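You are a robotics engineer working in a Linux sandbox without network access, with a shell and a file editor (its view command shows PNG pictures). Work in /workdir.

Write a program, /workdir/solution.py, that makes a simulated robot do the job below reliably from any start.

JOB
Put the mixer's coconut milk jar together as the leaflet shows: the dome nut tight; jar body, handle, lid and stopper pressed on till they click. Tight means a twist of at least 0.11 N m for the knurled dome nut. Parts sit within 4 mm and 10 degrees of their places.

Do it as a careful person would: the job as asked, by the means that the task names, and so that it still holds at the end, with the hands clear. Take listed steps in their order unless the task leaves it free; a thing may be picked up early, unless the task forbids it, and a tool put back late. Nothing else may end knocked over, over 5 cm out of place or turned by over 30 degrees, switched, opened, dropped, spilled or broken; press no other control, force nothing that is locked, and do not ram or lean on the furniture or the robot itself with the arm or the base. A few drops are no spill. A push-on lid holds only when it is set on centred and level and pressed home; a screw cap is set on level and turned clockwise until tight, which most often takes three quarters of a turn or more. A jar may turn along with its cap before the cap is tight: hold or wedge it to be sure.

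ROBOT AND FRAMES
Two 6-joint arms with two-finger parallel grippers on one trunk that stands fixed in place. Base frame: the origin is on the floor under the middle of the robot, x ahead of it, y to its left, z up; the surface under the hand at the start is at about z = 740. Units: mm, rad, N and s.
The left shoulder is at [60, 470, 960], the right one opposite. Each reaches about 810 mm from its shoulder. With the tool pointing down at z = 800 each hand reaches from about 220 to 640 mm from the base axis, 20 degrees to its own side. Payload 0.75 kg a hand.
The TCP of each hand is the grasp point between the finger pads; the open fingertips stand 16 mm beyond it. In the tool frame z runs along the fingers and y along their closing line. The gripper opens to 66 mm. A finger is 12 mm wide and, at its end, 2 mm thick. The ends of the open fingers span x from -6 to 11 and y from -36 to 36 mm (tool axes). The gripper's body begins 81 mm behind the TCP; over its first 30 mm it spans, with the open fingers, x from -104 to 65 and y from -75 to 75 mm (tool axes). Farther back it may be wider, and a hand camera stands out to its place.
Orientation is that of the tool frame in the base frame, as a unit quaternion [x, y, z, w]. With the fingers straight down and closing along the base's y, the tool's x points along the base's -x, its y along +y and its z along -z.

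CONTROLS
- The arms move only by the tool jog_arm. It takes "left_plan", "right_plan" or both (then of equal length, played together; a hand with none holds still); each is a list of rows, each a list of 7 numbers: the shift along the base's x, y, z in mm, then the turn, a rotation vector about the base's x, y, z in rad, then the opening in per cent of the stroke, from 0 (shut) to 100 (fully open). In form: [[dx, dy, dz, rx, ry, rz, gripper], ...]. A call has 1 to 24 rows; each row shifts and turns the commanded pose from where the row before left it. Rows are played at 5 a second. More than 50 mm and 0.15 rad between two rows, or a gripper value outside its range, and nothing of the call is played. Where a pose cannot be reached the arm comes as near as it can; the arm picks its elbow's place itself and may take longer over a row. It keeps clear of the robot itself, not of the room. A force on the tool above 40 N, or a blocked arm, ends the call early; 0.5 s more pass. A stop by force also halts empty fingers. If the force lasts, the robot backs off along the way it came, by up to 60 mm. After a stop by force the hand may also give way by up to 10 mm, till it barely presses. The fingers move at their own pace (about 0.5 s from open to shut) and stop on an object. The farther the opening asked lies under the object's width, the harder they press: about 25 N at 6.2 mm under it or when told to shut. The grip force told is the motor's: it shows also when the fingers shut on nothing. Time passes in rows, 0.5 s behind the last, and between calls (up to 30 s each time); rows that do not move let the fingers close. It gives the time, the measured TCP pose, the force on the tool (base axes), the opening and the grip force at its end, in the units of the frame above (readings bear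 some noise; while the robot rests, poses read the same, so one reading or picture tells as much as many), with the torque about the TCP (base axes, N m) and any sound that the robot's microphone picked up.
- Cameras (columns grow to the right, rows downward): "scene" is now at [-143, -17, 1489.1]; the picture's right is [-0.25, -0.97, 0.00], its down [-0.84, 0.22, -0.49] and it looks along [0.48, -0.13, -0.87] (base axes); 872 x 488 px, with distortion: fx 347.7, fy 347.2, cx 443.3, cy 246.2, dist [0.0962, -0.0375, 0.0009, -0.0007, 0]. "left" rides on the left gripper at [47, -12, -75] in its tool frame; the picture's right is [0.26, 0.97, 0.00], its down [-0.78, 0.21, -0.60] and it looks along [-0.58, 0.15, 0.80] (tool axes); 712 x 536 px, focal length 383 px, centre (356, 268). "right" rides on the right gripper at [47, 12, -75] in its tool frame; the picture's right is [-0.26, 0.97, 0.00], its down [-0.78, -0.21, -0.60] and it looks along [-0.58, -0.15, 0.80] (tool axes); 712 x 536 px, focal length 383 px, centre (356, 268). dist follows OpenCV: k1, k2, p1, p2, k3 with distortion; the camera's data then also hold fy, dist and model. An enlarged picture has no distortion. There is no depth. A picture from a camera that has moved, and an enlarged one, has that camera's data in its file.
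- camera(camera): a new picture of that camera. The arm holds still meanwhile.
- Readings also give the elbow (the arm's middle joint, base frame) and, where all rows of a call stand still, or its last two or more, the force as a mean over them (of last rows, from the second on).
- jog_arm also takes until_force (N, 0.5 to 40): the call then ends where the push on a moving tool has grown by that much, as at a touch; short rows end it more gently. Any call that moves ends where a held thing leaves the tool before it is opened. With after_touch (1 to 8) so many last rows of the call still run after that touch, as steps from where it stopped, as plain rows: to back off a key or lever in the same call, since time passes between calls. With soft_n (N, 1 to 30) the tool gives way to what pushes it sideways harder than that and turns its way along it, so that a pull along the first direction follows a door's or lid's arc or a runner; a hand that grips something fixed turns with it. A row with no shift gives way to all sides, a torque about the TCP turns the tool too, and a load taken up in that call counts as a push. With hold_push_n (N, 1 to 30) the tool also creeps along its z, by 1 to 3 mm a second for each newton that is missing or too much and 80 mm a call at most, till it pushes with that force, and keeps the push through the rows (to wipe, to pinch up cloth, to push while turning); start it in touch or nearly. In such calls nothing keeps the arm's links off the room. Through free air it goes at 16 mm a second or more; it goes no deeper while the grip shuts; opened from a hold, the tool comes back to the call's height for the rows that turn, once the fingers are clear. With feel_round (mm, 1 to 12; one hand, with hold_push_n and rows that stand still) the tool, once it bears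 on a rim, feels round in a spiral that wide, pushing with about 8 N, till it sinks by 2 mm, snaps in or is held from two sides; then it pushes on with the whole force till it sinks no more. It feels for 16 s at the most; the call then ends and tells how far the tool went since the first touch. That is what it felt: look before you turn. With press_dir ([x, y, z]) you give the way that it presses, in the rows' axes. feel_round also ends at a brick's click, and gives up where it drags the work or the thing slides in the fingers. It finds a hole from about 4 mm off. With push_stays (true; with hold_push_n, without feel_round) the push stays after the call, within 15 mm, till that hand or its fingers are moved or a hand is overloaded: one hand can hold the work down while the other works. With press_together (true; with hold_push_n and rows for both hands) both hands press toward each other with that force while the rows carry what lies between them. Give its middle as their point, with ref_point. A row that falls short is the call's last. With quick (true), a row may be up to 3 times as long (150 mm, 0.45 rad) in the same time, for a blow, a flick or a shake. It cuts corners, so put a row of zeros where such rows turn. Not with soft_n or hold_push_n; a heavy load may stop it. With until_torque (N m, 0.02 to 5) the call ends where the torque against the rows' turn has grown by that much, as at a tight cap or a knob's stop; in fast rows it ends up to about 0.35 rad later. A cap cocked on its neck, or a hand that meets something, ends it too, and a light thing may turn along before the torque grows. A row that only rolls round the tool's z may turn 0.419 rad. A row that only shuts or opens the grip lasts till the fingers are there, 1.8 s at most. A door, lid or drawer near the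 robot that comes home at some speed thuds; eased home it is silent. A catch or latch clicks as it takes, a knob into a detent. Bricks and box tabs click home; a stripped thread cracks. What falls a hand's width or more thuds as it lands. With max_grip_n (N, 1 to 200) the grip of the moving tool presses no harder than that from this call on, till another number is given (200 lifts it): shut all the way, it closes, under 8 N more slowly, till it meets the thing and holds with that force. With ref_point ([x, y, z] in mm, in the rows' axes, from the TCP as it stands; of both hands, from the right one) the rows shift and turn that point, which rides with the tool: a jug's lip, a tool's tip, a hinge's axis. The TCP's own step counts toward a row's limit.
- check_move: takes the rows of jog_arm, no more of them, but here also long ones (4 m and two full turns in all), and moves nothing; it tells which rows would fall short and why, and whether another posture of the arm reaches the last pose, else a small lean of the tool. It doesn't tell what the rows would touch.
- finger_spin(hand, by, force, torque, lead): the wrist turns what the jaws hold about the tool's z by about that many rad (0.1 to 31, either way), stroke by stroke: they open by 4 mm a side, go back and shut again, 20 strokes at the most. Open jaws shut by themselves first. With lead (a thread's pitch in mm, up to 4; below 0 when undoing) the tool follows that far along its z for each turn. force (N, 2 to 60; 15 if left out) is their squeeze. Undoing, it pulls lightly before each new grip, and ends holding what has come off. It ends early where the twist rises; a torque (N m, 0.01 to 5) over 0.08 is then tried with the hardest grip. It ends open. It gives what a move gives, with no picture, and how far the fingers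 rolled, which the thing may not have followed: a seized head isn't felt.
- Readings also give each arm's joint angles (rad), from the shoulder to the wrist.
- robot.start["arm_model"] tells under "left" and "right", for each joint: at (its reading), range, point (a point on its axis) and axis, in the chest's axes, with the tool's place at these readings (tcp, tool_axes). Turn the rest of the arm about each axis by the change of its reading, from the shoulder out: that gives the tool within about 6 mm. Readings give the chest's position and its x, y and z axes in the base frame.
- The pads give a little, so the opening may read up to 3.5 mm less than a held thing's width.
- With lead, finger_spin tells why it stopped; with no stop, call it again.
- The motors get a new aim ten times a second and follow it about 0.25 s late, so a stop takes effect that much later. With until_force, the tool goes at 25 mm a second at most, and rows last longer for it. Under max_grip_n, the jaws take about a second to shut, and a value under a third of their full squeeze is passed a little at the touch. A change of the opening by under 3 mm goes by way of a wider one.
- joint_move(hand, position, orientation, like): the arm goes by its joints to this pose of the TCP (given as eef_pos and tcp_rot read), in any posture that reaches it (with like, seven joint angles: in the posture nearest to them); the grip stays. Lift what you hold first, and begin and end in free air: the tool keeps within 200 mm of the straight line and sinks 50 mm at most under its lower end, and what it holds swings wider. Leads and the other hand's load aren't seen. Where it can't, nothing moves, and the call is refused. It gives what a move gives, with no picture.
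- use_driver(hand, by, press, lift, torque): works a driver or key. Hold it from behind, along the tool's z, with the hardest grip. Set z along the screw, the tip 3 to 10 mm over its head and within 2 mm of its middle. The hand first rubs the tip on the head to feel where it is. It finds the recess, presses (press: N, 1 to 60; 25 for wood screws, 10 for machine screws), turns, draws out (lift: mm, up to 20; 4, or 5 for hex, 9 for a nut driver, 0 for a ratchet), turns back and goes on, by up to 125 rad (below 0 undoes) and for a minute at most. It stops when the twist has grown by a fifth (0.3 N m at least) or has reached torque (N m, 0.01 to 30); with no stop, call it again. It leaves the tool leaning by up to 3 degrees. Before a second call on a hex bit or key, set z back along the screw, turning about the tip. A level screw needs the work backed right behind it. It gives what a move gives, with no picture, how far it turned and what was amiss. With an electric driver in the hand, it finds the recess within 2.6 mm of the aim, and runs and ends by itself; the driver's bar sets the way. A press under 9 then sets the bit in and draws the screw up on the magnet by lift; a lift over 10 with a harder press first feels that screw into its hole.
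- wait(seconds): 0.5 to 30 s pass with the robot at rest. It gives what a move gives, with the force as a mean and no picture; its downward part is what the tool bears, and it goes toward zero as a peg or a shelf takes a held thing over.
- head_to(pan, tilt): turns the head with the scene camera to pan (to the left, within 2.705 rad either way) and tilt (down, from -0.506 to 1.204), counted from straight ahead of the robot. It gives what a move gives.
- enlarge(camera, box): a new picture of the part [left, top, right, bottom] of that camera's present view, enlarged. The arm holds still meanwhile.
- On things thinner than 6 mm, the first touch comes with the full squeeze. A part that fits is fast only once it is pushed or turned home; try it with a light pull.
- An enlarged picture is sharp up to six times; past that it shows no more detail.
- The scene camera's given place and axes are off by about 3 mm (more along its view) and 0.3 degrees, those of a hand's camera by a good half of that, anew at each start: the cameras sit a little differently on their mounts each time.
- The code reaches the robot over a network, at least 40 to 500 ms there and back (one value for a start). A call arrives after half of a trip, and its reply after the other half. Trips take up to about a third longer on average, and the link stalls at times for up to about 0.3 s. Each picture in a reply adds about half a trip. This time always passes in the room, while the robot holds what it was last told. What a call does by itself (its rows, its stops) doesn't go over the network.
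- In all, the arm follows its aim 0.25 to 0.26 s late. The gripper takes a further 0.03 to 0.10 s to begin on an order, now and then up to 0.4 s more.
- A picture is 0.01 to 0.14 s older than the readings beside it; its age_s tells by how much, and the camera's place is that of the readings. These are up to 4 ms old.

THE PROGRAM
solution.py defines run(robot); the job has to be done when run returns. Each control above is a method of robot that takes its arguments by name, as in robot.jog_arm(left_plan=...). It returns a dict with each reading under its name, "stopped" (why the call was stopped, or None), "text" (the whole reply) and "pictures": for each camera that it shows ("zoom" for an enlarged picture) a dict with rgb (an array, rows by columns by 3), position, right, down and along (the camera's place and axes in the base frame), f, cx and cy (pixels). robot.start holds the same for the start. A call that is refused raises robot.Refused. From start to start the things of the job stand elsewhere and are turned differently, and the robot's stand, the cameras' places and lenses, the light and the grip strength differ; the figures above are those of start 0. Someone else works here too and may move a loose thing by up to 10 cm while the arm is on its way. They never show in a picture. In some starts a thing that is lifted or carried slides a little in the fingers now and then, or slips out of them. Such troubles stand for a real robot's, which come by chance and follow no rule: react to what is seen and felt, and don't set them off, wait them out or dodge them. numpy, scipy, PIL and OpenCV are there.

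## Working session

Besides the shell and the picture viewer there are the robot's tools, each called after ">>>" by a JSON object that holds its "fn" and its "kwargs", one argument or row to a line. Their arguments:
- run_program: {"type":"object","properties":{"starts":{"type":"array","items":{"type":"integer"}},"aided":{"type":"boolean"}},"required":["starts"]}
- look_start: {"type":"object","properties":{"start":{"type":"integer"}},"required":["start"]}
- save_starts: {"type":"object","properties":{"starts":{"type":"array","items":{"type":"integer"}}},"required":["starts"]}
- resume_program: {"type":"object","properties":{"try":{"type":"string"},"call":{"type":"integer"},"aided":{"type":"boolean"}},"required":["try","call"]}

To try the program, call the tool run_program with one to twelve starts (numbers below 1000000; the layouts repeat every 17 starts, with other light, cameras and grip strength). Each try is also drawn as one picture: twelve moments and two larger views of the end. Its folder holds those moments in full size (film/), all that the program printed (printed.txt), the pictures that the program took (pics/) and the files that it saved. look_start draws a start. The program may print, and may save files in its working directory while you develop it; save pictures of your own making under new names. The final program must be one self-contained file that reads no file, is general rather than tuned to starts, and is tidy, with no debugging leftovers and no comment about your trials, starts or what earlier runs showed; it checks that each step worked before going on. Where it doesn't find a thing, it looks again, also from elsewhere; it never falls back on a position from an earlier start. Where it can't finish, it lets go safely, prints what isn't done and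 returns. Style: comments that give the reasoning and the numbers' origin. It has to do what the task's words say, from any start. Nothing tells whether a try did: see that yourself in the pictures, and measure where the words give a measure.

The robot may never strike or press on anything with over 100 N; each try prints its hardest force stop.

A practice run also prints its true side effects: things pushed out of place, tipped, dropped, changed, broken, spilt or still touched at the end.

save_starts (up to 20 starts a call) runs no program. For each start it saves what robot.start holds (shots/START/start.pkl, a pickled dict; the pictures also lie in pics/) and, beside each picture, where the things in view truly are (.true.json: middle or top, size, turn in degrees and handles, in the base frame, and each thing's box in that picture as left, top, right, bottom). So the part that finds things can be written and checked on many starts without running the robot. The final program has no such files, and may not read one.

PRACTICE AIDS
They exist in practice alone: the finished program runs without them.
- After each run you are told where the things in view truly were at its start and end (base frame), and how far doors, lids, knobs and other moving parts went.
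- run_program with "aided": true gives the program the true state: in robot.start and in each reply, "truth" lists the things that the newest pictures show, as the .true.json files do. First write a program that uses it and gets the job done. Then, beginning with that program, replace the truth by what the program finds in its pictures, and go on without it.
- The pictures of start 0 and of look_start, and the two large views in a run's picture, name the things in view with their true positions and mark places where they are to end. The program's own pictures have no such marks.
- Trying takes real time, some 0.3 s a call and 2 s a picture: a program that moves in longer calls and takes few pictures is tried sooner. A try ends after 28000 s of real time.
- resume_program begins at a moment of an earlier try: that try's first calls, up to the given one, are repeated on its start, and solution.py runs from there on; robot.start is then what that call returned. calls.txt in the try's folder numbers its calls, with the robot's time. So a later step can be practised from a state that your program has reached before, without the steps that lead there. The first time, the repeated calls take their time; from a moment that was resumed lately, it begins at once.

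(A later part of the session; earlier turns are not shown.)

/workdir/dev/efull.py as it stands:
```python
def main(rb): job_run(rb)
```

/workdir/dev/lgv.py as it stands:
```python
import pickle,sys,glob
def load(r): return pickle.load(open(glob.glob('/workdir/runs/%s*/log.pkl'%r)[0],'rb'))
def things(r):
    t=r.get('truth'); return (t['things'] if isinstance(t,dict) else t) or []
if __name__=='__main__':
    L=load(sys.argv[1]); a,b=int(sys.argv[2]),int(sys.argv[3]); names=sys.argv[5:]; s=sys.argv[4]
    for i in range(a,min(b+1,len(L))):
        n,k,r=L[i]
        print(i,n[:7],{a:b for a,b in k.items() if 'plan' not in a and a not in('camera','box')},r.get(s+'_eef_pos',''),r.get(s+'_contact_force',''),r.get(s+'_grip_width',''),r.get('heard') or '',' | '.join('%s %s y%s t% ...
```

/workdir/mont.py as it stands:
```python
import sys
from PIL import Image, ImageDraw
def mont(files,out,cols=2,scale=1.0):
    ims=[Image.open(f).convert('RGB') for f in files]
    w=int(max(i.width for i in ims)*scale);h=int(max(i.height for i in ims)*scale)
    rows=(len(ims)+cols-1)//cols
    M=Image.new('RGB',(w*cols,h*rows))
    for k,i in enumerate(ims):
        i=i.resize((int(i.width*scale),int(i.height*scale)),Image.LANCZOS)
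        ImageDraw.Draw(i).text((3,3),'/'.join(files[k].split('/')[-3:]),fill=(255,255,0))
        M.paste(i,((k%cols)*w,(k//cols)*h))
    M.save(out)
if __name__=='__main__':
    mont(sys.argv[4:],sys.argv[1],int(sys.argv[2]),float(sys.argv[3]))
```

```bash
cd /workdir; rm -f /tmp/m.png; python3 mont.py /tmp/m.png 1 0.85 runs/048_start46/look100.jpg runs/048_start46/look107.jpg runs/048_start46/look148.jpg runs/048_start46/look149.jpg; python3 dev/lgv.py 048_start46 626 637 left "jar body" | cut -c1-150; sed -n 1,75p dev/s20_solids.py
```

```text
626 jog_arm {} [515.9, 129.1, 856.1] [1.0, -1.3, 2.4] 21.0   body [555.0, 81.0, 804.0] y20.0 t0
627 camera {}      body [555.0, 81.0, 804.0] y20.0 t0
628 jog_arm {} [516.4, 128.6, 855.6] [5.9, -3.9, 0.0] 4.2   body [555.0, 81.0, 805.0] y20.0 t0
629 jog_arm {} [516.3, 128.6, 880.7] [-0.5, 0.1, -4.5] 7.3   body [549.0, 88.0, 811.0] y24.0 t10
630 camera {}      body [553.0, 78.0, 820.0] y22.0 t4
631 enlarge {}      body [553.0, 79.0, 820.0] y22.0 t4
632 enlarge {}      body [554.0, 79.0, 820.0] y22.0 t4
633 camera {}      body [554.0, 78.0, 821.0] y22.0 t4
634 enlarge {}      body [554.0, 78.0, 822.0] y22.0 t4
635 enlarge {}      body [554.0, 78.0, 822.0] y22.0 t4
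636 jog_arm {} [485.3, 130.2, 1034.3] [9.9, -3.7, 4.5] 0.0   body [513.0, 134.0, 798.0] y42.0 t83
637 joint_m {'hand': 'left', 'position': [484.5393125780694, 130.26148648259428, 1048.548413360427], 'like': [0.5849546197491993, 0.6794781337425805, 
# ---------------------------------------------------------------------------
# Solids. Every part is modelled from two kinds: turned ones and convex ones.
# Each can tell where a ray meets it and which edges a camera would see.
# ---------------------------------------------------------------------------
GREEN, WOOD, BLUE, RED, WHITE, BLACK, BRASS, BROWN, STEEL, FINGER = range(10)


class Lathe:
    """A solid of revolution about z from its (radius, height) outline, taken anticlockwise."""

    def __init__(self, material, outline, at=(0, 0)):
        self.material = material
        self.at = np.array([at[0], at[1], 0.0])
        self.a = np.array(outline, float)
        self.b = np.roll(self.a, -1, axis=0)
        along = unit(self.b - self.a)
        self.normal = np.c_[along[:, 1], -along[:, 0]]
        bend = np.sum(self.normal * np.roll(self.normal, 1, axis=0), axis=1)
        self.crease = (self.a[:, 0] > 0) & (bend < 0.999)
        self.sharp = bend < 0.8
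        low, high = self.a[:, 1].min(), self.a[:, 1].max()
        self.centre = self.at + [0, 0, (low + high) / 2]
        self.radius = float(np.hypot(self.a[:, 0].max(), (high - low) / 2))

    def hit(self, eye, rays):
        """Distance along each unit ray to the surface; inf where it misses."""
        o = eye - self.at
        dx, dy, dz = (rays[:, k, None] for k in range(3))
        (r0, z0), (r1, z1) = self.a.T, self.b.T
        flat = np.abs(z1 - z0) < 1e-6
        slope = (r1 - r0) / np.where(flat, 1, z1 - z0)
        base = r0 + slope * (o[2] - z0)
        qa = dx * dx + dy * dy - (slope * dz) ** 2
        qb = o[0] * dx + o[1] * dy - base * slope * dz
        qc = o[0] ** 2 + o[1] ** 2 - base ** 2
        with np.errstate(all="ignore"):
            root = np.sqrt(qb * qb - qa * qc)
            best = np.full(qa.shape, np.inf)
            for t in ((-qb - root) / qa, (-qb + root) / qa):
                z = o[2] + t * dz
                best = np.where(~flat & (t > 0) & ((z - z0) * (z - z1) <= 0), np.minimum(best, t), best)
            t = (z0 - o[2]) / dz
            r = np.hypot(o[0] + t * dx, o[1] + t * dy)
            best = np.where(flat & (t > 0) & ((r - r0) * (r - r1) <= 0), t, best)
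        return best.min(axis=1)

    def edges(self, eye, spacing):
        """Points and tangents of the outline and the sharp creases as seen from the eye."""
        o = eye - self.at
        reach, bearing = np.hypot(o[0], o[1]) + 1e-9, np.arctan2(o[1], o[0])
        points, tangents = [], []
        for k in np.flatnonzero(self.crease):
            r, z = self.a[k]
            phi = np.linspace(0, 2 * np.pi, int(np.clip(2 * np.pi * r / spacing, 12, 120)), endpoint=False)
            facing = [n[0] * (reach * np.cos(phi - bearing) - r) + n[1] * (o[2] - z) > 0
                      for n in (self.normal[k - 1], self.normal[k])]
            phi = phi[(facing[0] != facing[1]) | (facing[0] & self.sharp[k])]
            points.append(np.c_[r * np.cos(phi), r * np.sin(phi), np.full(len(phi), z)])
            tangents.append(np.c_[-np.sin(phi), np.cos(phi), np.zeros(len(phi))])
        for a, b, n in zip(self.a, self.b, self.normal):
            count = min(int(norm(b - a) / spacing), 40)
            if n[0] < 0.1 or count == 0:
                continue
            cosine = (a[0] - n[1] * (o[2] - a[1]) / n[0]) / reach
            if abs(cosine) < 1:
                for phi in bearing + np.arccos(cosine) * np.array([1, -1]):
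                    ends = np.outer([a[0], b[0]], heading(phi)) + np.outer([a[1], b[1]], EZ)
                    points.append(ends[0] + np.outer((np.arange(count) + 0.5) / count, ends[1] - ends[0]))
                    tangents.append(np.tile(unit(ends[1] - ends[0]), (count, 1)))
        return np.vstack(points) + self.at, np.vstack(tangents), None

    def surface(self, spacing):
        """Points on the surface, each with its normal scaled by the area it stands for."""
        points, normals = [], []
        for a, b, n in zip(self.a, self.b, self.normal):
```

View /tmp/m.png

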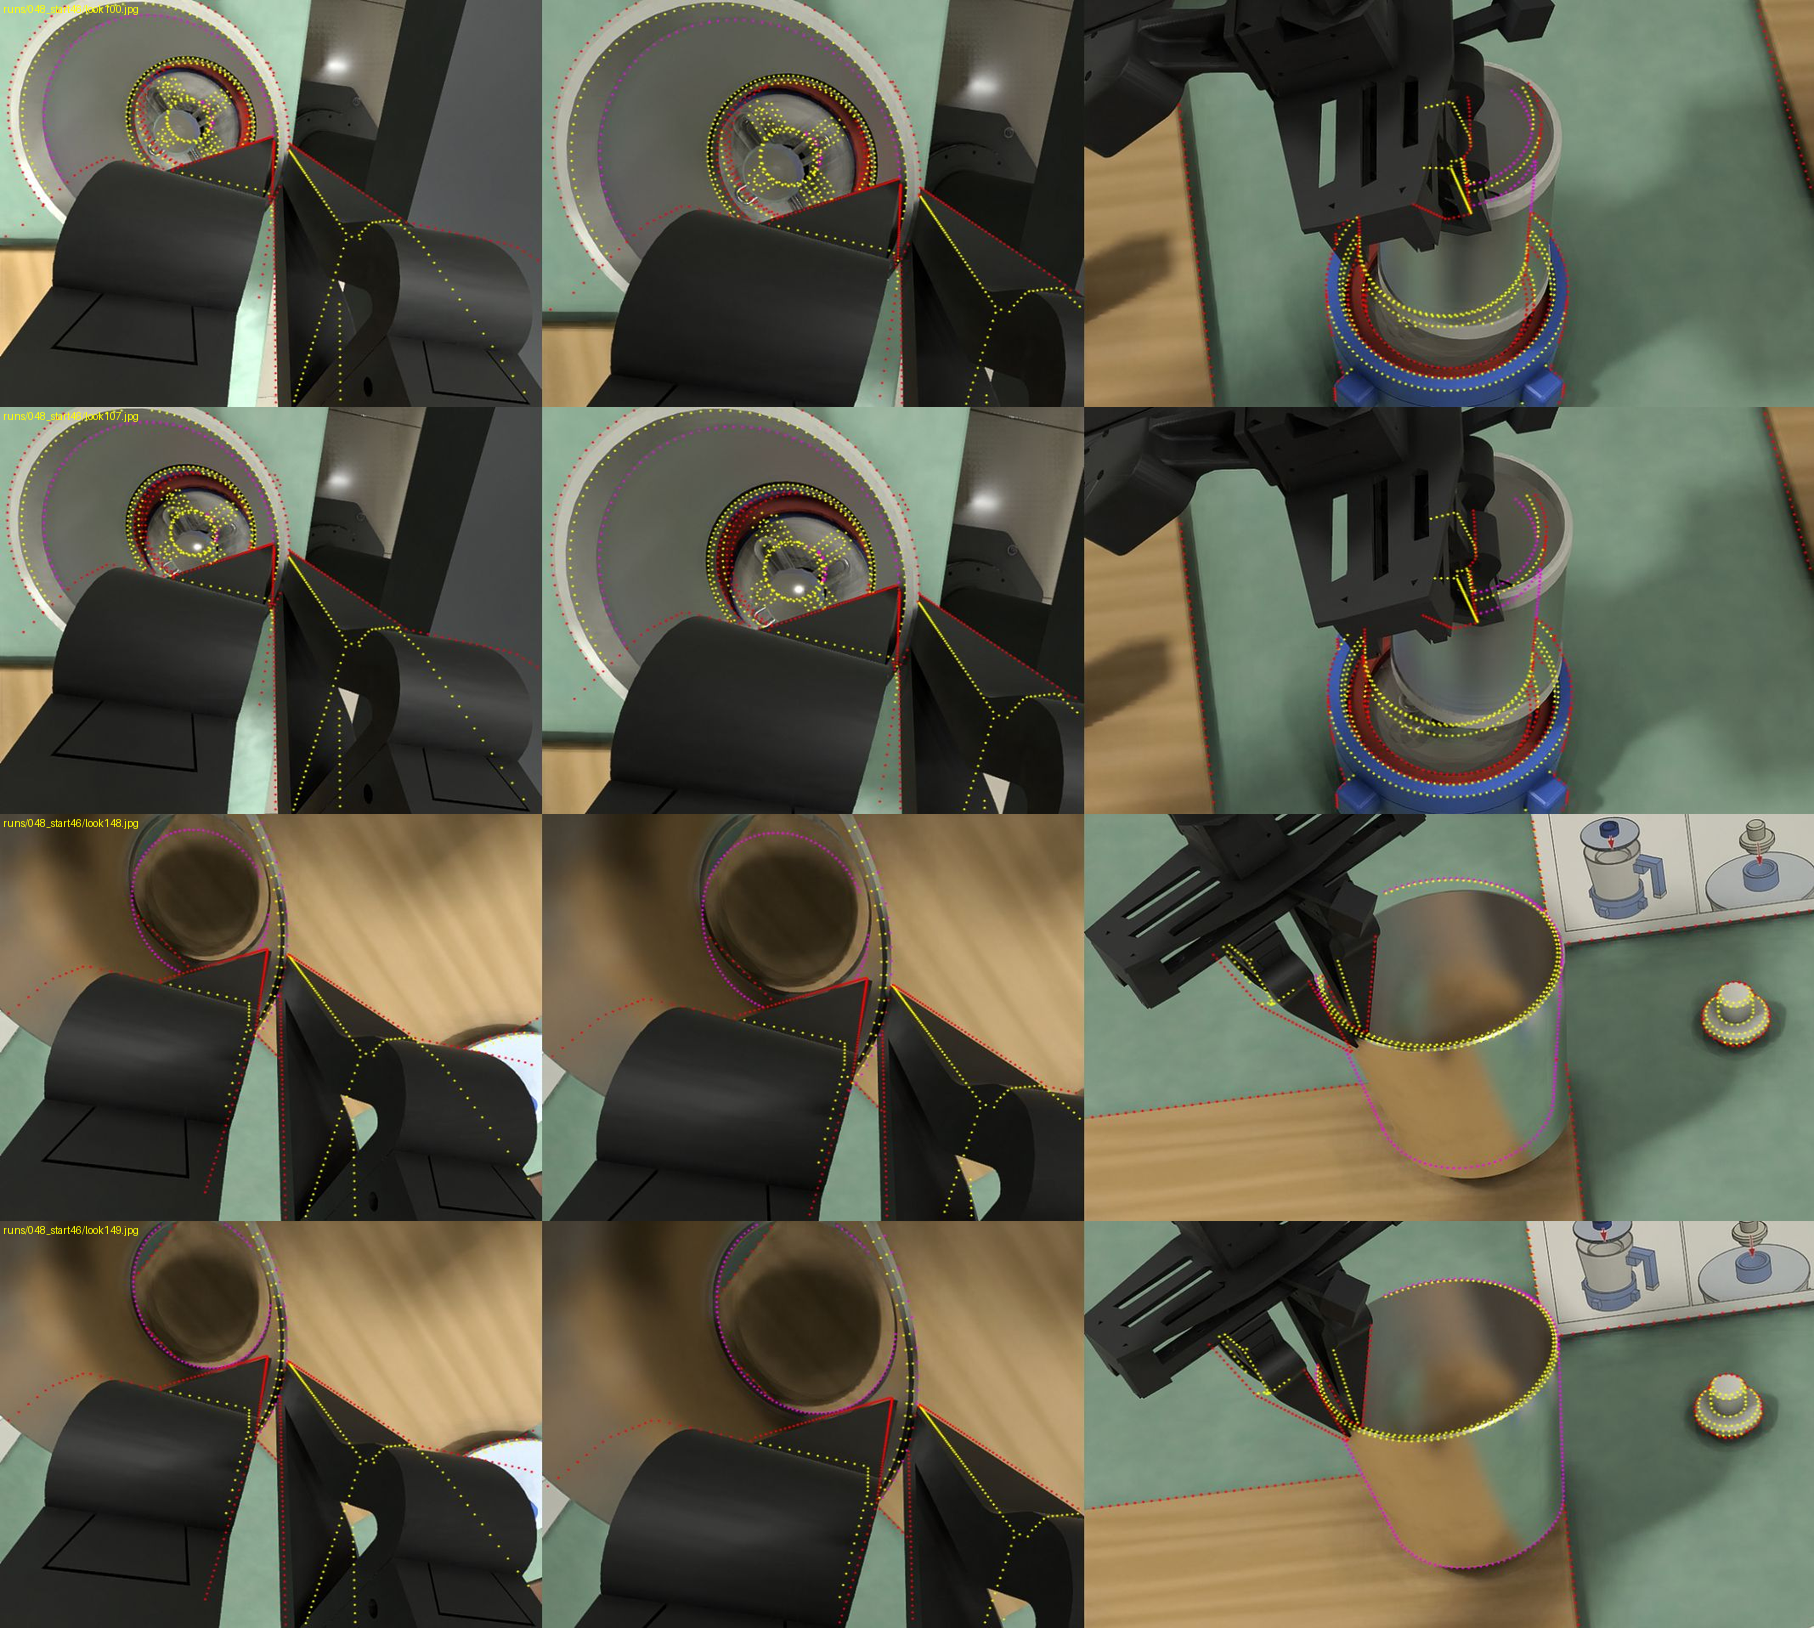

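```bash
cd /workdir/dev; wc -l s*.py harness.py x2.py efull.py; cat mk.sh; df -h /workdir | tail -1; ls ../runs | tail -20
```

```text
   113 s10_geom.py
   164 s20_solids.py
    82 s30_kin.py
   260 s40_vision.py
   103 s42_parts.py
   266 s45_scene.py
   178 s50_arm.py
    87 s55_link.py
   377 s60_plan.py
   288 s70_work.py
   348 s80_job.py
    62 sfit.py
     2 sub.py
     5 sv.py
    48 harness.py
    92 x2.py
     1 efull.py
  2476 total
#!/bin/bash
cd /workdir/dev; cat s[0-9][0-9]_*.py harness.py "$@" > ../solution.py; python3 -m py_compile ../solution.py
/dev/vda        252G  2.9G   79G   4% /
042_start17
042_start18
042_start19
042_start20
042_start24
042_start31
043_start17
044_start17
045_start18
045_start22
045_start23
045_start25
045_start28
046_start34
046_start35
046_start36
046_start37
046_start38
046_start39
048_start46
```

```bash
cd /workdir/dev; cat s10_geom.py s20_solids.py
```

```text
import cv2
import numpy as np
from scipy.linalg import block_diag
from scipy.spatial import ConvexHull, cKDTree
from scipy.spatial.transform import Rotation


class Setback(Exception):
    """A step did not go as planned."""


# ---------------------------------------------------------------------------
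# Poses are 4 x 4 matrices; lengths are in mm, angles in rad.
# ---------------------------------------------------------------------------
DEG = np.pi / 180
EX, EY, EZ = np.eye(3)
TABLE_Z = 740.0


def unit(v):
    v = np.asarray(v, float)
    return v / np.maximum(np.linalg.norm(v, axis=-1, keepdims=True), 1e-12)


def norm(v):
    return float(np.linalg.norm(v))


def rot(rotvec):
    return cv2.Rodrigues(np.asarray(rotvec, float).reshape(3, 1))[0]


def turns(axis, angles):
    """Rotation matrices about one unit axis, by any number of angles."""
    K, angles = np.cross(np.eye(3), axis), np.asarray(angles)[..., None, None]
    return np.eye(3) + np.sin(angles) * K + (1 - np.cos(angles)) * K @ K


def rotvec(R):
    return Rotation.from_matrix(R[:3, :3]).as_rotvec()


def pose(p=(0, 0, 0), R=None):
    T = np.eye(4)
    T[:3, 3] = p
    if R is not None:
        T[:3, :3] = R
    return T


def inv(T):
    return pose(-T[:3, :3].T @ T[:3, 3], T[:3, :3].T)


def apply(T, points):
    return np.asarray(points, float) @ T[:3, :3].T + T[:3, 3]


def moved(T, step):
    """T shifted by step[:3] and turned about its own origin by step[3:] (outer axes)."""
    return pose(T[:3, 3] + step[:3], rot(step[3:]) @ T[:3, :3])


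def shifted(T, shift):
    return pose(T[:3, 3] + shift, T[:3, :3])


def backed(tool, distance):
    return shifted(tool, -distance * tool[:3, 2])


def step_between(A, B):
    """The step for which moved(A, step) is B."""
    return np.r_[B[:3, 3] - A[:3, 3], rotvec(B[:3, :3] @ A[:3, :3].T)]


def turn_between(a, b):
    """The shortest rotation that takes direction a to direction b."""
    a, b = unit(a), unit(b)
    axis = np.cross(a, b)
    if norm(axis) < 1e-9:
        axis = np.cross(a, EX if abs(a[0]) < 0.9 else EY)
    return rot(unit(axis) * angle_between(a, b))


def angle_between(a, b):
    return float(np.arccos(np.clip(unit(a) @ unit(b), -1, 1)))


def yaw_of(T):
    return float(np.arctan2(T[1, 0], T[0, 0]))


def wrap(angle, period=2 * np.pi):
    return (angle + period / 2) % period - period / 2


def heading(angle):
    return np.array([np.cos(angle), np.sin(angle), 0.0])


def spread(mm, degrees):
    """A pose covariance from standard deviations; either may be one number or three."""
    return np.diag(np.r_[np.ones(3) * mm, np.ones(3) * degrees * DEG] ** 2)


def lever(offset):
    """Turns a step of one point of a body into the step of the point at offset from it."""
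    A = np.eye(6)
    A[:3, 3:] = np.cross(np.eye(3), offset).T
    return A


# ---------------------------------------------------------------------------
# Solids. Every part is modelled from two kinds: turned ones and convex ones.
# Each can tell where a ray meets it and which edges a camera would see.
# ---------------------------------------------------------------------------
GREEN, WOOD, BLUE, RED, WHITE, BLACK, BRASS, BROWN, STEEL, FINGER = range(10)


class Lathe:
    """A solid of revolution about z from its (radius, height) outline, taken anticlockwise."""

    def __init__(self, material, outline, at=(0, 0)):
        self.material = material
        self.at = np.array([at[0], at[1], 0.0])
        self.a = np.array(outline, float)
        self.b = np.roll(self.a, -1, axis=0)
        along = unit(self.b - self.a)
        self.normal = np.c_[along[:, 1], -along[:, 0]]
        bend = np.sum(self.normal * np.roll(self.normal, 1, axis=0), axis=1)
        self.crease = (self.a[:, 0] > 0) & (bend < 0.999)
        self.sharp = bend < 0.8
        low, high = self.a[:, 1].min(), self.a[:, 1].max()
        self.centre = self.at + [0, 0, (low + high) / 2]
        self.radius = float(np.hypot(self.a[:, 0].max(), (high - low) / 2))

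    def hit(self, eye, rays):
        """Distance along each unit ray to the surface; inf where it misses."""
        o = eye - self.at
        dx, dy, dz = (rays[:, k, None] for k in range(3))
        (r0, z0), (r1, z1) = self.a.T, self.b.T
        flat = np.abs(z1 - z0) < 1e-6
        slope = (r1 - r0) / np.where(flat, 1, z1 - z0)
        base = r0 + slope * (o[2] - z0)
        qa = dx * dx + dy * dy - (slope * dz) ** 2
        qb = o[0] * dx + o[1] * dy - base * slope * dz
        qc = o[0] ** 2 + o[1] ** 2 - base ** 2
        with np.errstate(all="ignore"):
            root = np.sqrt(qb * qb - qa * qc)
            best = np.full(qa.shape, np.inf)
            for t in ((-qb - root) / qa, (-qb + root) / qa):
                z = o[2] + t * dz
                best = np.where(~flat & (t > 0) & ((z - z0) * (z - z1) <= 0), np.minimum(best, t), best)
            t = (z0 - o[2]) / dz
            r = np.hypot(o[0] + t * dx, o[1] + t * dy)
            best = np.where(flat & (t > 0) & ((r - r0) * (r - r1) <= 0), t, best)
        return best.min(axis=1)

    def edges(self, eye, spacing):
        """Points and tangents of the outline and the sharp creases as seen from the eye."""
        o = eye - self.at
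        reach, bearing = np.hypot(o[0], o[1]) + 1e-9, np.arctan2(o[1], o[0])
        points, tangents = [], []
        for k in np.flatnonzero(self.crease):
            r, z = self.a[k]
            phi = np.linspace(0, 2 * np.pi, int(np.clip(2 * np.pi * r / spacing, 12, 120)), endpoint=False)
            facing = [n[0] * (reach * np.cos(phi - bearing) - r) + n[1] * (o[2] - z) > 0
                      for n in (self.normal[k - 1], self.normal[k])]
            phi = phi[(facing[0] != facing[1]) | (facing[0] & self.sharp[k])]
            points.append(np.c_[r * np.cos(phi), r * np.sin(phi), np.full(len(phi), z)])
            tangents.append(np.c_[-np.sin(phi), np.cos(phi), np.zeros(len(phi))])
        for a, b, n in zip(self.a, self.b, self.normal):
            count = min(int(norm(b - a) / spacing), 40)
            if n[0] < 0.1 or count == 0:
                continue
            cosine = (a[0] - n[1] * (o[2] - a[1]) / n[0]) / reach
            if abs(cosine) < 1:
                for phi in bearing + np.arccos(cosine) * np.array([1, -1]):
                    ends = np.outer([a[0], b[0]], heading(phi)) + np.outer([a[1], b[1]], EZ)
                    points.append(ends[0] + np.outer((np.arange(count) + 0.5) / count, ends[1] - ends[0]))
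                    tangents.append(np.tile(unit(ends[1] - ends[0]), (count, 1)))
        return np.vstack(points) + self.at, np.vstack(tangents), None

    def surface(self, spacing):
        """Points on the surface, each with its normal scaled by the area it stands for."""
        points, normals = [], []
        for a, b, n in zip(self.a, self.b, self.normal):
            count = int(norm(b - a) / spacing) + 1
            for r, z in a + np.outer(np.arange(count) / count, b - a):
                phi = np.linspace(0, 2 * np.pi, int(2 * np.pi * r / spacing) + 1, endpoint=False)
                area = 2 * np.pi * (r + (b[0] - a[0]) / count / 2) * norm(b - a) / count / len(phi)
                points.append(np.c_[r * np.cos(phi), r * np.sin(phi), np.full(len(phi), z)])
                normals.append(area * np.c_[n[0] * np.cos(phi), n[0] * np.sin(phi), np.full(len(phi), n[1])])
        return np.vstack(points) + self.at, np.vstack(normals)


class Hull:
    """The convex hull of some points, grown by a rounding radius."""

    def __init__(self, material, corners, rounding=0.0):
        self.material, self.rounding = material, rounding
        self.corners = np.array(corners, float)
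        hull = ConvexHull(self.corners)
        self.planes = hull.equations[np.unique(hull.equations.round(5), axis=0, return_index=True)[1]]
        ends, normals = [], []
        for face, (simplex, neighbours) in enumerate(zip(hull.simplices, hull.neighbors)):
            for k, other in enumerate(neighbours):
                pair = hull.equations[[face, other], :3]
                if other > face and pair[0] @ pair[1] < 0.9999:
                    ends.append(self.corners[np.sort(np.delete(simplex, k))])
                    normals.append(pair)
        self.ends, self.normals = np.array(ends), np.array(normals)
        self.centre = self.corners.mean(axis=0)
        self.radius = float(np.linalg.norm(self.corners - self.centre, axis=1).max() + rounding)
        # For rays, a bevel along each edge stands in for the rounding.
        bevels = unit(self.normals.sum(axis=1))
        bevels = np.c_[bevels, -np.sum(bevels * self.ends[:, 0], axis=1)]
        self.bounds = np.vstack([self.planes, bevels]) if rounding > 1.6 else self.planes

    def hit(self, eye, rays):
        height = self.bounds[:, :3] @ eye + self.bounds[:, 3] - self.rounding
        rate = rays @ self.bounds[:, :3].T
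        t = -height / np.where(np.abs(rate) < 1e-12, 1e-12, rate)
        enter = np.where(rate < 0, t, -np.inf).max(axis=1)
        leave = np.where(rate >= 0, t, np.inf).min(axis=1)
        return np.where((enter < leave) & (enter > 0), enter, np.inf)

    def edges(self, eye, spacing):
        """Points, tangents and outward directions (zero at a crease) of the visible edges."""
        facing = np.einsum("ekj,ej->ek", self.normals, eye - self.ends[:, 0]) > self.rounding
        outline = facing[:, 0] != facing[:, 1]
        square = np.sum(self.normals[:, 0] * self.normals[:, 1], axis=1) < 0.5
        crease = facing.all(axis=1) & square & (self.rounding < 1.0)
        points, tangents, outward = [np.zeros((0, 3))], [np.zeros((0, 3))], [np.zeros((0, 3))]
        for k in np.flatnonzero(outline | crease):
            a, b = self.ends[k]
            count = min(int(norm(b - a) / spacing + 0.7), 60)
            if count:
                out = unit(self.normals[k].sum(axis=0))
                if outline[k]:
                    side = unit(np.cross(b - a, a - eye))
                    out = side * np.sign(side @ out)
                points.append(a + self.rounding * out + np.outer((np.arange(count) + 0.5) / count, b - a))
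                tangents.append(np.tile(unit(b - a), (count, 1)))
                outward.append(np.tile(out * outline[k], (count, 1)))
        return np.vstack(points), np.vstack(tangents), np.vstack(outward)

    def surface(self, spacing):
        """As for a turned solid; each face is taken to be a rectangle."""
        points, normals = [], []
        for plane in self.planes:
            face = self.corners[np.abs(self.corners @ plane[:3] + plane[3]) < 1e-3]
            sides = sorted(face - face[0], key=norm)[1:3]
            sizes = [norm(side) + self.rounding for side in sides]
            u, v = np.meshgrid(*[np.linspace(0, 1, int(size / spacing + 1.7)) for size in sizes])
            points.append(face[0] + self.rounding * plane[:3] + np.outer(u, sides[0]) + np.outer(v, sides[1]))
            normals.append(np.tile(plane[:3] * sizes[0] * sizes[1] / u.size, (u.size, 1)))
        return np.vstack(points), np.vstack(normals)


def box(material, xs, ys, zs, rounding=0.0, yaw=0.0):
    spans = [(low + rounding, high - rounding) for low, high in (xs, ys, zs)]
    corners = np.array([[x, y, z] for x in spans[0] for y in spans[1] for z in spans[2]])
    return Hull(material, corners @ rot(EZ * yaw).T, rounding)


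def wire(material, a, b, radius):
    """A level rod from a to b."""
    side = np.cross(unit(np.subtract(b, a)), EZ)
    return Hull(material, [end + 0.01 * (i * side + j * EZ) for end in (a, b) for i in (-1, 1) for j in (-1, 1)], radius)


def ring(material, inner, outer, low, high, at=(0, 0)):
    return Lathe(material, [(inner, low), (outer, low), (outer, high), (inner, high)], at)
```

```bash
cd /workdir/dev; cat s40_vision.py
```

```text
# ---------------------------------------------------------------------------
# Vision: the models' edges are projected into a picture, matched with the
# colour steps found there, and the poses are solved for by least squares.
# ---------------------------------------------------------------------------
# Pictures are held as (weighted log brightness, log red/green, log blue/green):
# a colour step then looks the same in any light, and shadows count for little.
BRIGHTNESS_WEIGHT = 0.4
# One row for each material: its colour less the table's, and how far that varies.
COLOURS, COLOUR_SPREADS = np.array([
    [[0, 0, 0], [0.45, 0.05, 0.05]], [[0, 0.385, -0.225], [0.45, 0.05, 0.06]],
    [[-0.4, -0.12, 0.68], [0.6, 0.14, 0.25]], [[-0.5, 1.0, -0.11], [0.6, 0.25, 0.2]],
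    [[0.35, 0.16, 0.12], [0.3, 0.06, 0.1]], [[-0.95, 0.22, 0.11], [0.3, 0.1, 0.1]],
    [[-0.6, 0.5, -0.7], [0.5, 0.12, 0.22]], [[-0.65, 0.52, -0.27], [0.35, 0.1, 0.12]],
    [[-0.2, 0.24, 0.0], [0.5, 0.14, 0.16]], [[-1.0, 0.18, 0.12], [0.4, 0.1, 0.1]],
]).swapaxes(0, 1) * [BRIGHTNESS_WEIGHT, 1, 1]


def colour_features(rgb):
    log = np.log(rgb.astype(np.float32) + 10)
    return np.dstack([BRIGHTNESS_WEIGHT * log.mean(axis=2), log[..., 0] - log[..., 1], log[..., 2] - log[..., 1]])


class Thing:
    """Something with a pose: in the base frame, or in the frame of the camera it rides with."""

    def __init__(self, name, solids, at=None, rides_with=None):
        self.name, self.solids, self.pose, self.rides_with = name, solids, at, rides_with

    def world(self):
        if self.pose is None:
            raise Setback("the %s is out of sight" % self.name)
        return self.pose if self.rides_with is None else self.rides_with.world() @ self.pose

    def carriers(self):
        """The thing itself, what it rides with, and so on."""
        return [self] + ([] if self.rides_with is None else self.rides_with.carriers())

    def ride_with(self, carrier):
        self.pose = self.world() if carrier is None else inv(carrier.world()) @ self.world()
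        self.rides_with = carrier


class Picture:
    """A pinhole picture; camera is the Thing whose pose is the viewpoint."""

    def __init__(self, data, camera):
        self.camera, self.rgb = camera, data["rgb"]
        self.f, self.centre = data["f"], np.array([data["cx"], data["cy"]]) - 0.5
        self.size = np.array(self.rgb.shape[1::-1])
        self.features = colour_features(self.rgb)
        self.blurred = {}

    def project(self, in_camera):
        return self.f * in_camera[..., :2] / np.maximum(in_camera[..., 2:], 1) + self.centre

    def pixel_of(self, points):
        return self.project(apply(inv(self.camera.pose), points))

    def point_at(self, pixel, z):
        """Where the ray through a pixel meets the level z."""
        ray = self.camera.pose[:3, :3] @ np.r_[(np.asarray(pixel) - self.centre) / self.f, 1]
        return self.camera.pose[:3, 3] + ray * (z - self.camera.pose[2, 3]) / ray[2]

    def sample(self, pixels, blur):
        if blur not in self.blurred:
            self.blurred[blur] = cv2.GaussianBlur(self.features, (0, 0), blur)
        grid = pixels.astype(np.float32)
        return cv2.remap(self.blurred[blur], grid[..., 0], grid[..., 1], cv2.INTER_LINEAR,
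                         borderMode=cv2.BORDER_REPLICATE)


def camera_pose(data):
    U, _, Vt = np.linalg.svd(np.c_[data["right"], data["down"], data["along"]])
    return pose(data["position"], U @ Vt)


class Edges:
    """The edge points of some things that one picture should show, given all that may hide them."""

    def __init__(self, picture, things, scene, spacing=7.0):
        self.picture, self.things = picture, things
        to_camera = inv(picture.camera.pose)
        solids = [(thing, solid, T) for thing in dict.fromkeys(list(things) + list(scene))
                  for T in [to_camera @ thing.world()] for solid in thing.solids if self._in_view(solid, T)]
        parts = [(np.zeros((0, 3)),) * 4 + (np.zeros(0, int),) * 2]
        for index, (thing, solid, T) in enumerate(solids):
            if thing in things:
                step = spacing * max(norm(apply(T, solid.centre)), 60) / picture.f
                points, tangents, outward = solid.edges(inv(T)[:3, 3], step)
                outward = np.full_like(points, np.nan) if outward is None else outward @ T[:3, :3].T
                parts.append((points, apply(T, points), tangents @ T[:3, :3].T, outward,
                              np.full(len(points), index), np.full(len(points), things.index(thing))))
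        local, X, tangent, outward, index, owner = (np.concatenate(column) for column in zip(*parts))
        pixels = picture.project(X)
        keep = (X[:, 2] > 20) & np.all((pixels > 4) & (pixels < picture.size - 5), axis=1)
        local, X, tangent, outward, index, owner = (a[keep] for a in (local, X, tangent, outward, index, owner))
        across = unit(np.cross(tangent, X))
        visible, materials = self._sides(solids, X, across, outward, index)
        self.local, self.owner, self.materials = local[visible], owner[visible], materials[visible]
        self.normal = unit(picture.project(X + 0.01 * across) - picture.project(X))[visible]
        # Steel mirrors its surroundings, and a crease has one material on both
        # sides: there any step will do. Elsewhere it must be the right step.
        self.crease = self.materials[:, 0] == self.materials[:, 1]
        vivid = np.isin(self.materials, (BLUE, RED, FINGER)).any(axis=1)
        self.any_step = self.crease | ((self.materials == STEEL).any(axis=1) & ~vivid)
        self.expected = unit(COLOURS[self.materials[:, 1]] - COLOURS[self.materials[:, 0]])
        self.weight = np.where(self.crease, 0.25, np.where(self.any_step, 0.6, 1.0))

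    def _in_view(self, solid, T):
        c = apply(T, solid.centre)
        low, high = -self.picture.centre / self.picture.f, (self.picture.size - self.picture.centre) / self.picture.f
        return (np.all(c[:2] - low * c[2] > -solid.radius * np.hypot(1, low))
                and np.all(high * c[2] - c[:2] > -solid.radius * np.hypot(1, high)))

    @staticmethod
    def _sides(solids, X, across, outward, index):
        """Cast a ray just either side of each point: is it in sight, and between which materials?"""
        count, distance = len(X), np.tile(np.linalg.norm(X, axis=1), 2)
        offset = np.vstack([-across, across])
        rays = unit(np.vstack([X, X]) + 0.35 * offset)
        own, convex = np.tile(index, 2), np.tile(~np.isnan(outward[:, 0]), 2)
        inside = convex & (np.sum(offset * np.nan_to_num(np.vstack([outward, outward])), axis=1) <= 0)
        nearest, met = np.where(inside, distance, np.inf), np.where(inside, own, -1)
        for k, (_, solid, T) in enumerate(solids):
            c = apply(T, solid.centre)
            near = np.flatnonzero((c @ c - (rays @ c) ** 2 < solid.radius ** 2) & ~(convex & (own == k)))
            if len(near):
                t = solid.hit(inv(T)[:3, 3], rays[near] @ T[:3, :3])
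                closer = t < nearest[near]
                nearest[near[closer]], met[near[closer]] = t[closer], k
        ahead = (distance - nearest).reshape(2, count)
        mine = (met == own).reshape(2, count)
        visible = (np.all((ahead < 1.5) | (mine & (ahead < 12)), axis=0) & np.any(ahead < 1.5, axis=0)
                   & np.any(mine & (ahead > -12), axis=0))
        material = np.array([solid.material for _, solid, _ in solids] + [GREEN])
        return visible, material[met].reshape(2, count).T

    def in_camera(self):
        X = np.zeros_like(self.local)
        to_camera = inv(self.picture.camera.pose)
        for k, thing in enumerate(self.things):
            X[self.owner == k] = apply(to_camera @ thing.world(), self.local[self.owner == k])
        return X

    def strength(self, pixels, blur):
        """How well the colour step at pixels (one row for each edge point) fits that edge."""
        gap = 1.2 * blur * self.normal[:, None]
        step = self.picture.sample(pixels + gap, blur) - self.picture.sample(pixels - gap, blur)
        size = np.linalg.norm(step, axis=2)
        agreeing = np.maximum(np.einsum("nmk,nk->nm", step, self.expected), 0)
        return np.where(self.any_step[:, None], 0.7 * size, agreeing)

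    def search(self, reach, blur):
        """For each point the best step within reach pixels along its normal: its pixel and a weight."""
        pixels = self.picture.project(self.in_camera())
        stride = max(0.5, blur / 2)
        offsets = np.arange(-np.ceil(reach / stride) - 1, np.ceil(reach / stride) + 2) * stride
        strength = self.strength(pixels[:, None] + offsets[None, :, None] * self.normal[:, None], blur)
        middle = strength[:, 1:-1]
        peak = (middle >= strength[:, :-2]) & (middle > strength[:, 2:])
        merit = peak * np.sqrt(middle) * np.exp(-0.5 * (offsets[1:-1] / (0.8 * reach)) ** 2)
        rows, best = np.arange(len(pixels)), merit.argmax(axis=1) + 1
        a, b, c = (strength[rows, best + k] for k in (-1, 0, 1))
        offset = offsets[best] + stride * np.clip(0.5 * (a - c) / np.minimum(a - 2 * b + c, -1e-9), -1, 1)
        # Steps under 0.03 are grain; from 0.12 on they are plain edges.
        found = np.clip((b - 0.03) / 0.09, 0, 1) * (merit.max(axis=1) > 0)
        return pixels + offset[:, None] * self.normal, found


def fit(pictures, things, scene, priors, reaches=(12, 7, 4, 2.5)):
    """Adjust the poses named in priors till the things' edges match the pictures.

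    priors maps a Thing (a camera, too) to (its expected pose, the covariance of
    a step from there). reaches are the search widths in pixels, round by round.
    Returns the share of each thing's edge points that found their edge and
    their number, and the covariance left in each adjusted pose.
    """
    free = list(priors)
    slot = {thing: slice(6 * k, 6 * k + 6) for k, thing in enumerate(free)}
    stiffness = {thing: np.linalg.inv(priors[thing][1]) for thing in free}
    H = np.eye(6 * len(free))
    for number, reach in enumerate(reaches):
        if number == 0 or reaches[number - 1] > 5:
            edge_sets = [e for e in (Edges(p, things, scene) for p in pictures) if len(e.local)]
        matches = [e.search(reach, float(np.clip(np.round(reach / 5), 1, 4))) for e in edge_sets]
        for scale in (reach / 2, reach / 3, reach / 4):
            H, g = np.zeros_like(H), np.zeros(len(H))
            for thing in free:
                H[slot[thing], slot[thing]] = stiffness[thing]
                g[slot[thing]] = stiffness[thing] @ step_between(thing.pose, priors[thing][0])
            for edges, (target, found) in zip(edge_sets, matches):
                J, miss = _edge_equations(edges, target, slot, len(H))
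                # Neighbouring points err alike, so each counts as if 3 px uncertain.
                weight = edges.weight * found / (1 + (miss / scale) ** 2) ** 2 / max(3.0, reach / 2) ** 2
                H += J.T @ (J * weight[:, None])
                g += J.T @ (weight * miss)
            step = np.linalg.solve(H, g)
            for thing in free:
                thing.pose = moved(thing.pose, step[slot[thing]])
    covariance = np.linalg.inv(H)
    return agreement(edge_sets, things), {thing: covariance[slot[thing], slot[thing]] for thing in free}


def _edge_equations(edges, target, slot, size):
    """Each point's miss along its normal, and how the free poses' steps would move it."""
    picture, camera = edges.picture, edges.picture.camera
    X = edges.in_camera()
    miss = np.sum((target - picture.project(X)) * edges.normal, axis=1)
    slope = picture.f / X[:, 2:] * np.c_[edges.normal, -np.sum(edges.normal * X[:, :2], axis=1) / X[:, 2]]
    slope, X = slope @ camera.pose[:3, :3].T, apply(camera.pose, X)
    J = np.zeros((len(X), size))

    def add(rows, thing, sign):
        if thing in slot:
            axes = np.eye(3) if thing.rides_with is None else thing.rides_with.world()[:3, :3]
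            turning = np.cross(X[rows] - thing.world()[:3, 3], slope[rows])
            J[rows, slot[thing]] += sign * np.c_[slope[rows] @ axes, turning @ axes]

    for k, thing in enumerate(edges.things):
        rows = edges.owner == k
        for carrier in thing.carriers():
            add(rows, carrier, 1)
        add(rows, camera, -1)
    return J, miss


def agreement(edge_sets, things):
    """For each thing: the weighted share of its edge points that lie on a fitting edge, and their count."""
    good, total = np.zeros(len(things)), np.zeros(len(things))
    for edges in (e for e in edge_sets if len(e.local)):
        target, found = edges.search(3.0, 1.0)
        X = edges.in_camera()
        miss = np.linalg.norm(target - edges.picture.project(X), axis=1)
        good += np.bincount(edges.owner, edges.weight * found * (miss < 2.5), len(things))
        total += np.bincount(edges.owner, edges.weight, len(things))
    return {thing: (good[k] / max(total[k], 1e-9), total[k]) for k, thing in enumerate(things)}


def overall(shares):
    """One share for several things; very few edge points prove little."""
    good, count = np.sum([(share * count, count) for share, count in shares.values()], axis=0)
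    return good / (count + 3)


def best_shift(picture, things, scene, reach):
    """The shift in the picture, up to reach pixels, that lays the things' edges best on it, and its merit."""
    edges = Edges(picture, things, scene, spacing=10.0)
    if len(edges.local) < 8:
        return np.zeros(2), 0.0
    pixels, shift = picture.project(edges.in_camera()), np.zeros(2)
    stride = max(reach / 14, 2.0)
    for count, stride in ((int(reach / stride), stride), (3, stride / 3)):
        line = np.arange(-count, count + 1) * stride
        shifts = shift + np.stack(np.meshgrid(line, line), axis=-1).reshape(-1, 2)
        strength = edges.strength(pixels[:, None] + shifts, float(np.clip(np.round(stride * 0.7), 1, 6)))
        merit = edges.weight @ (strength / (strength + 0.12)) / edges.weight.sum()
        shift = shifts[merit.argmax()]
    return shift, float(merit.max())
```

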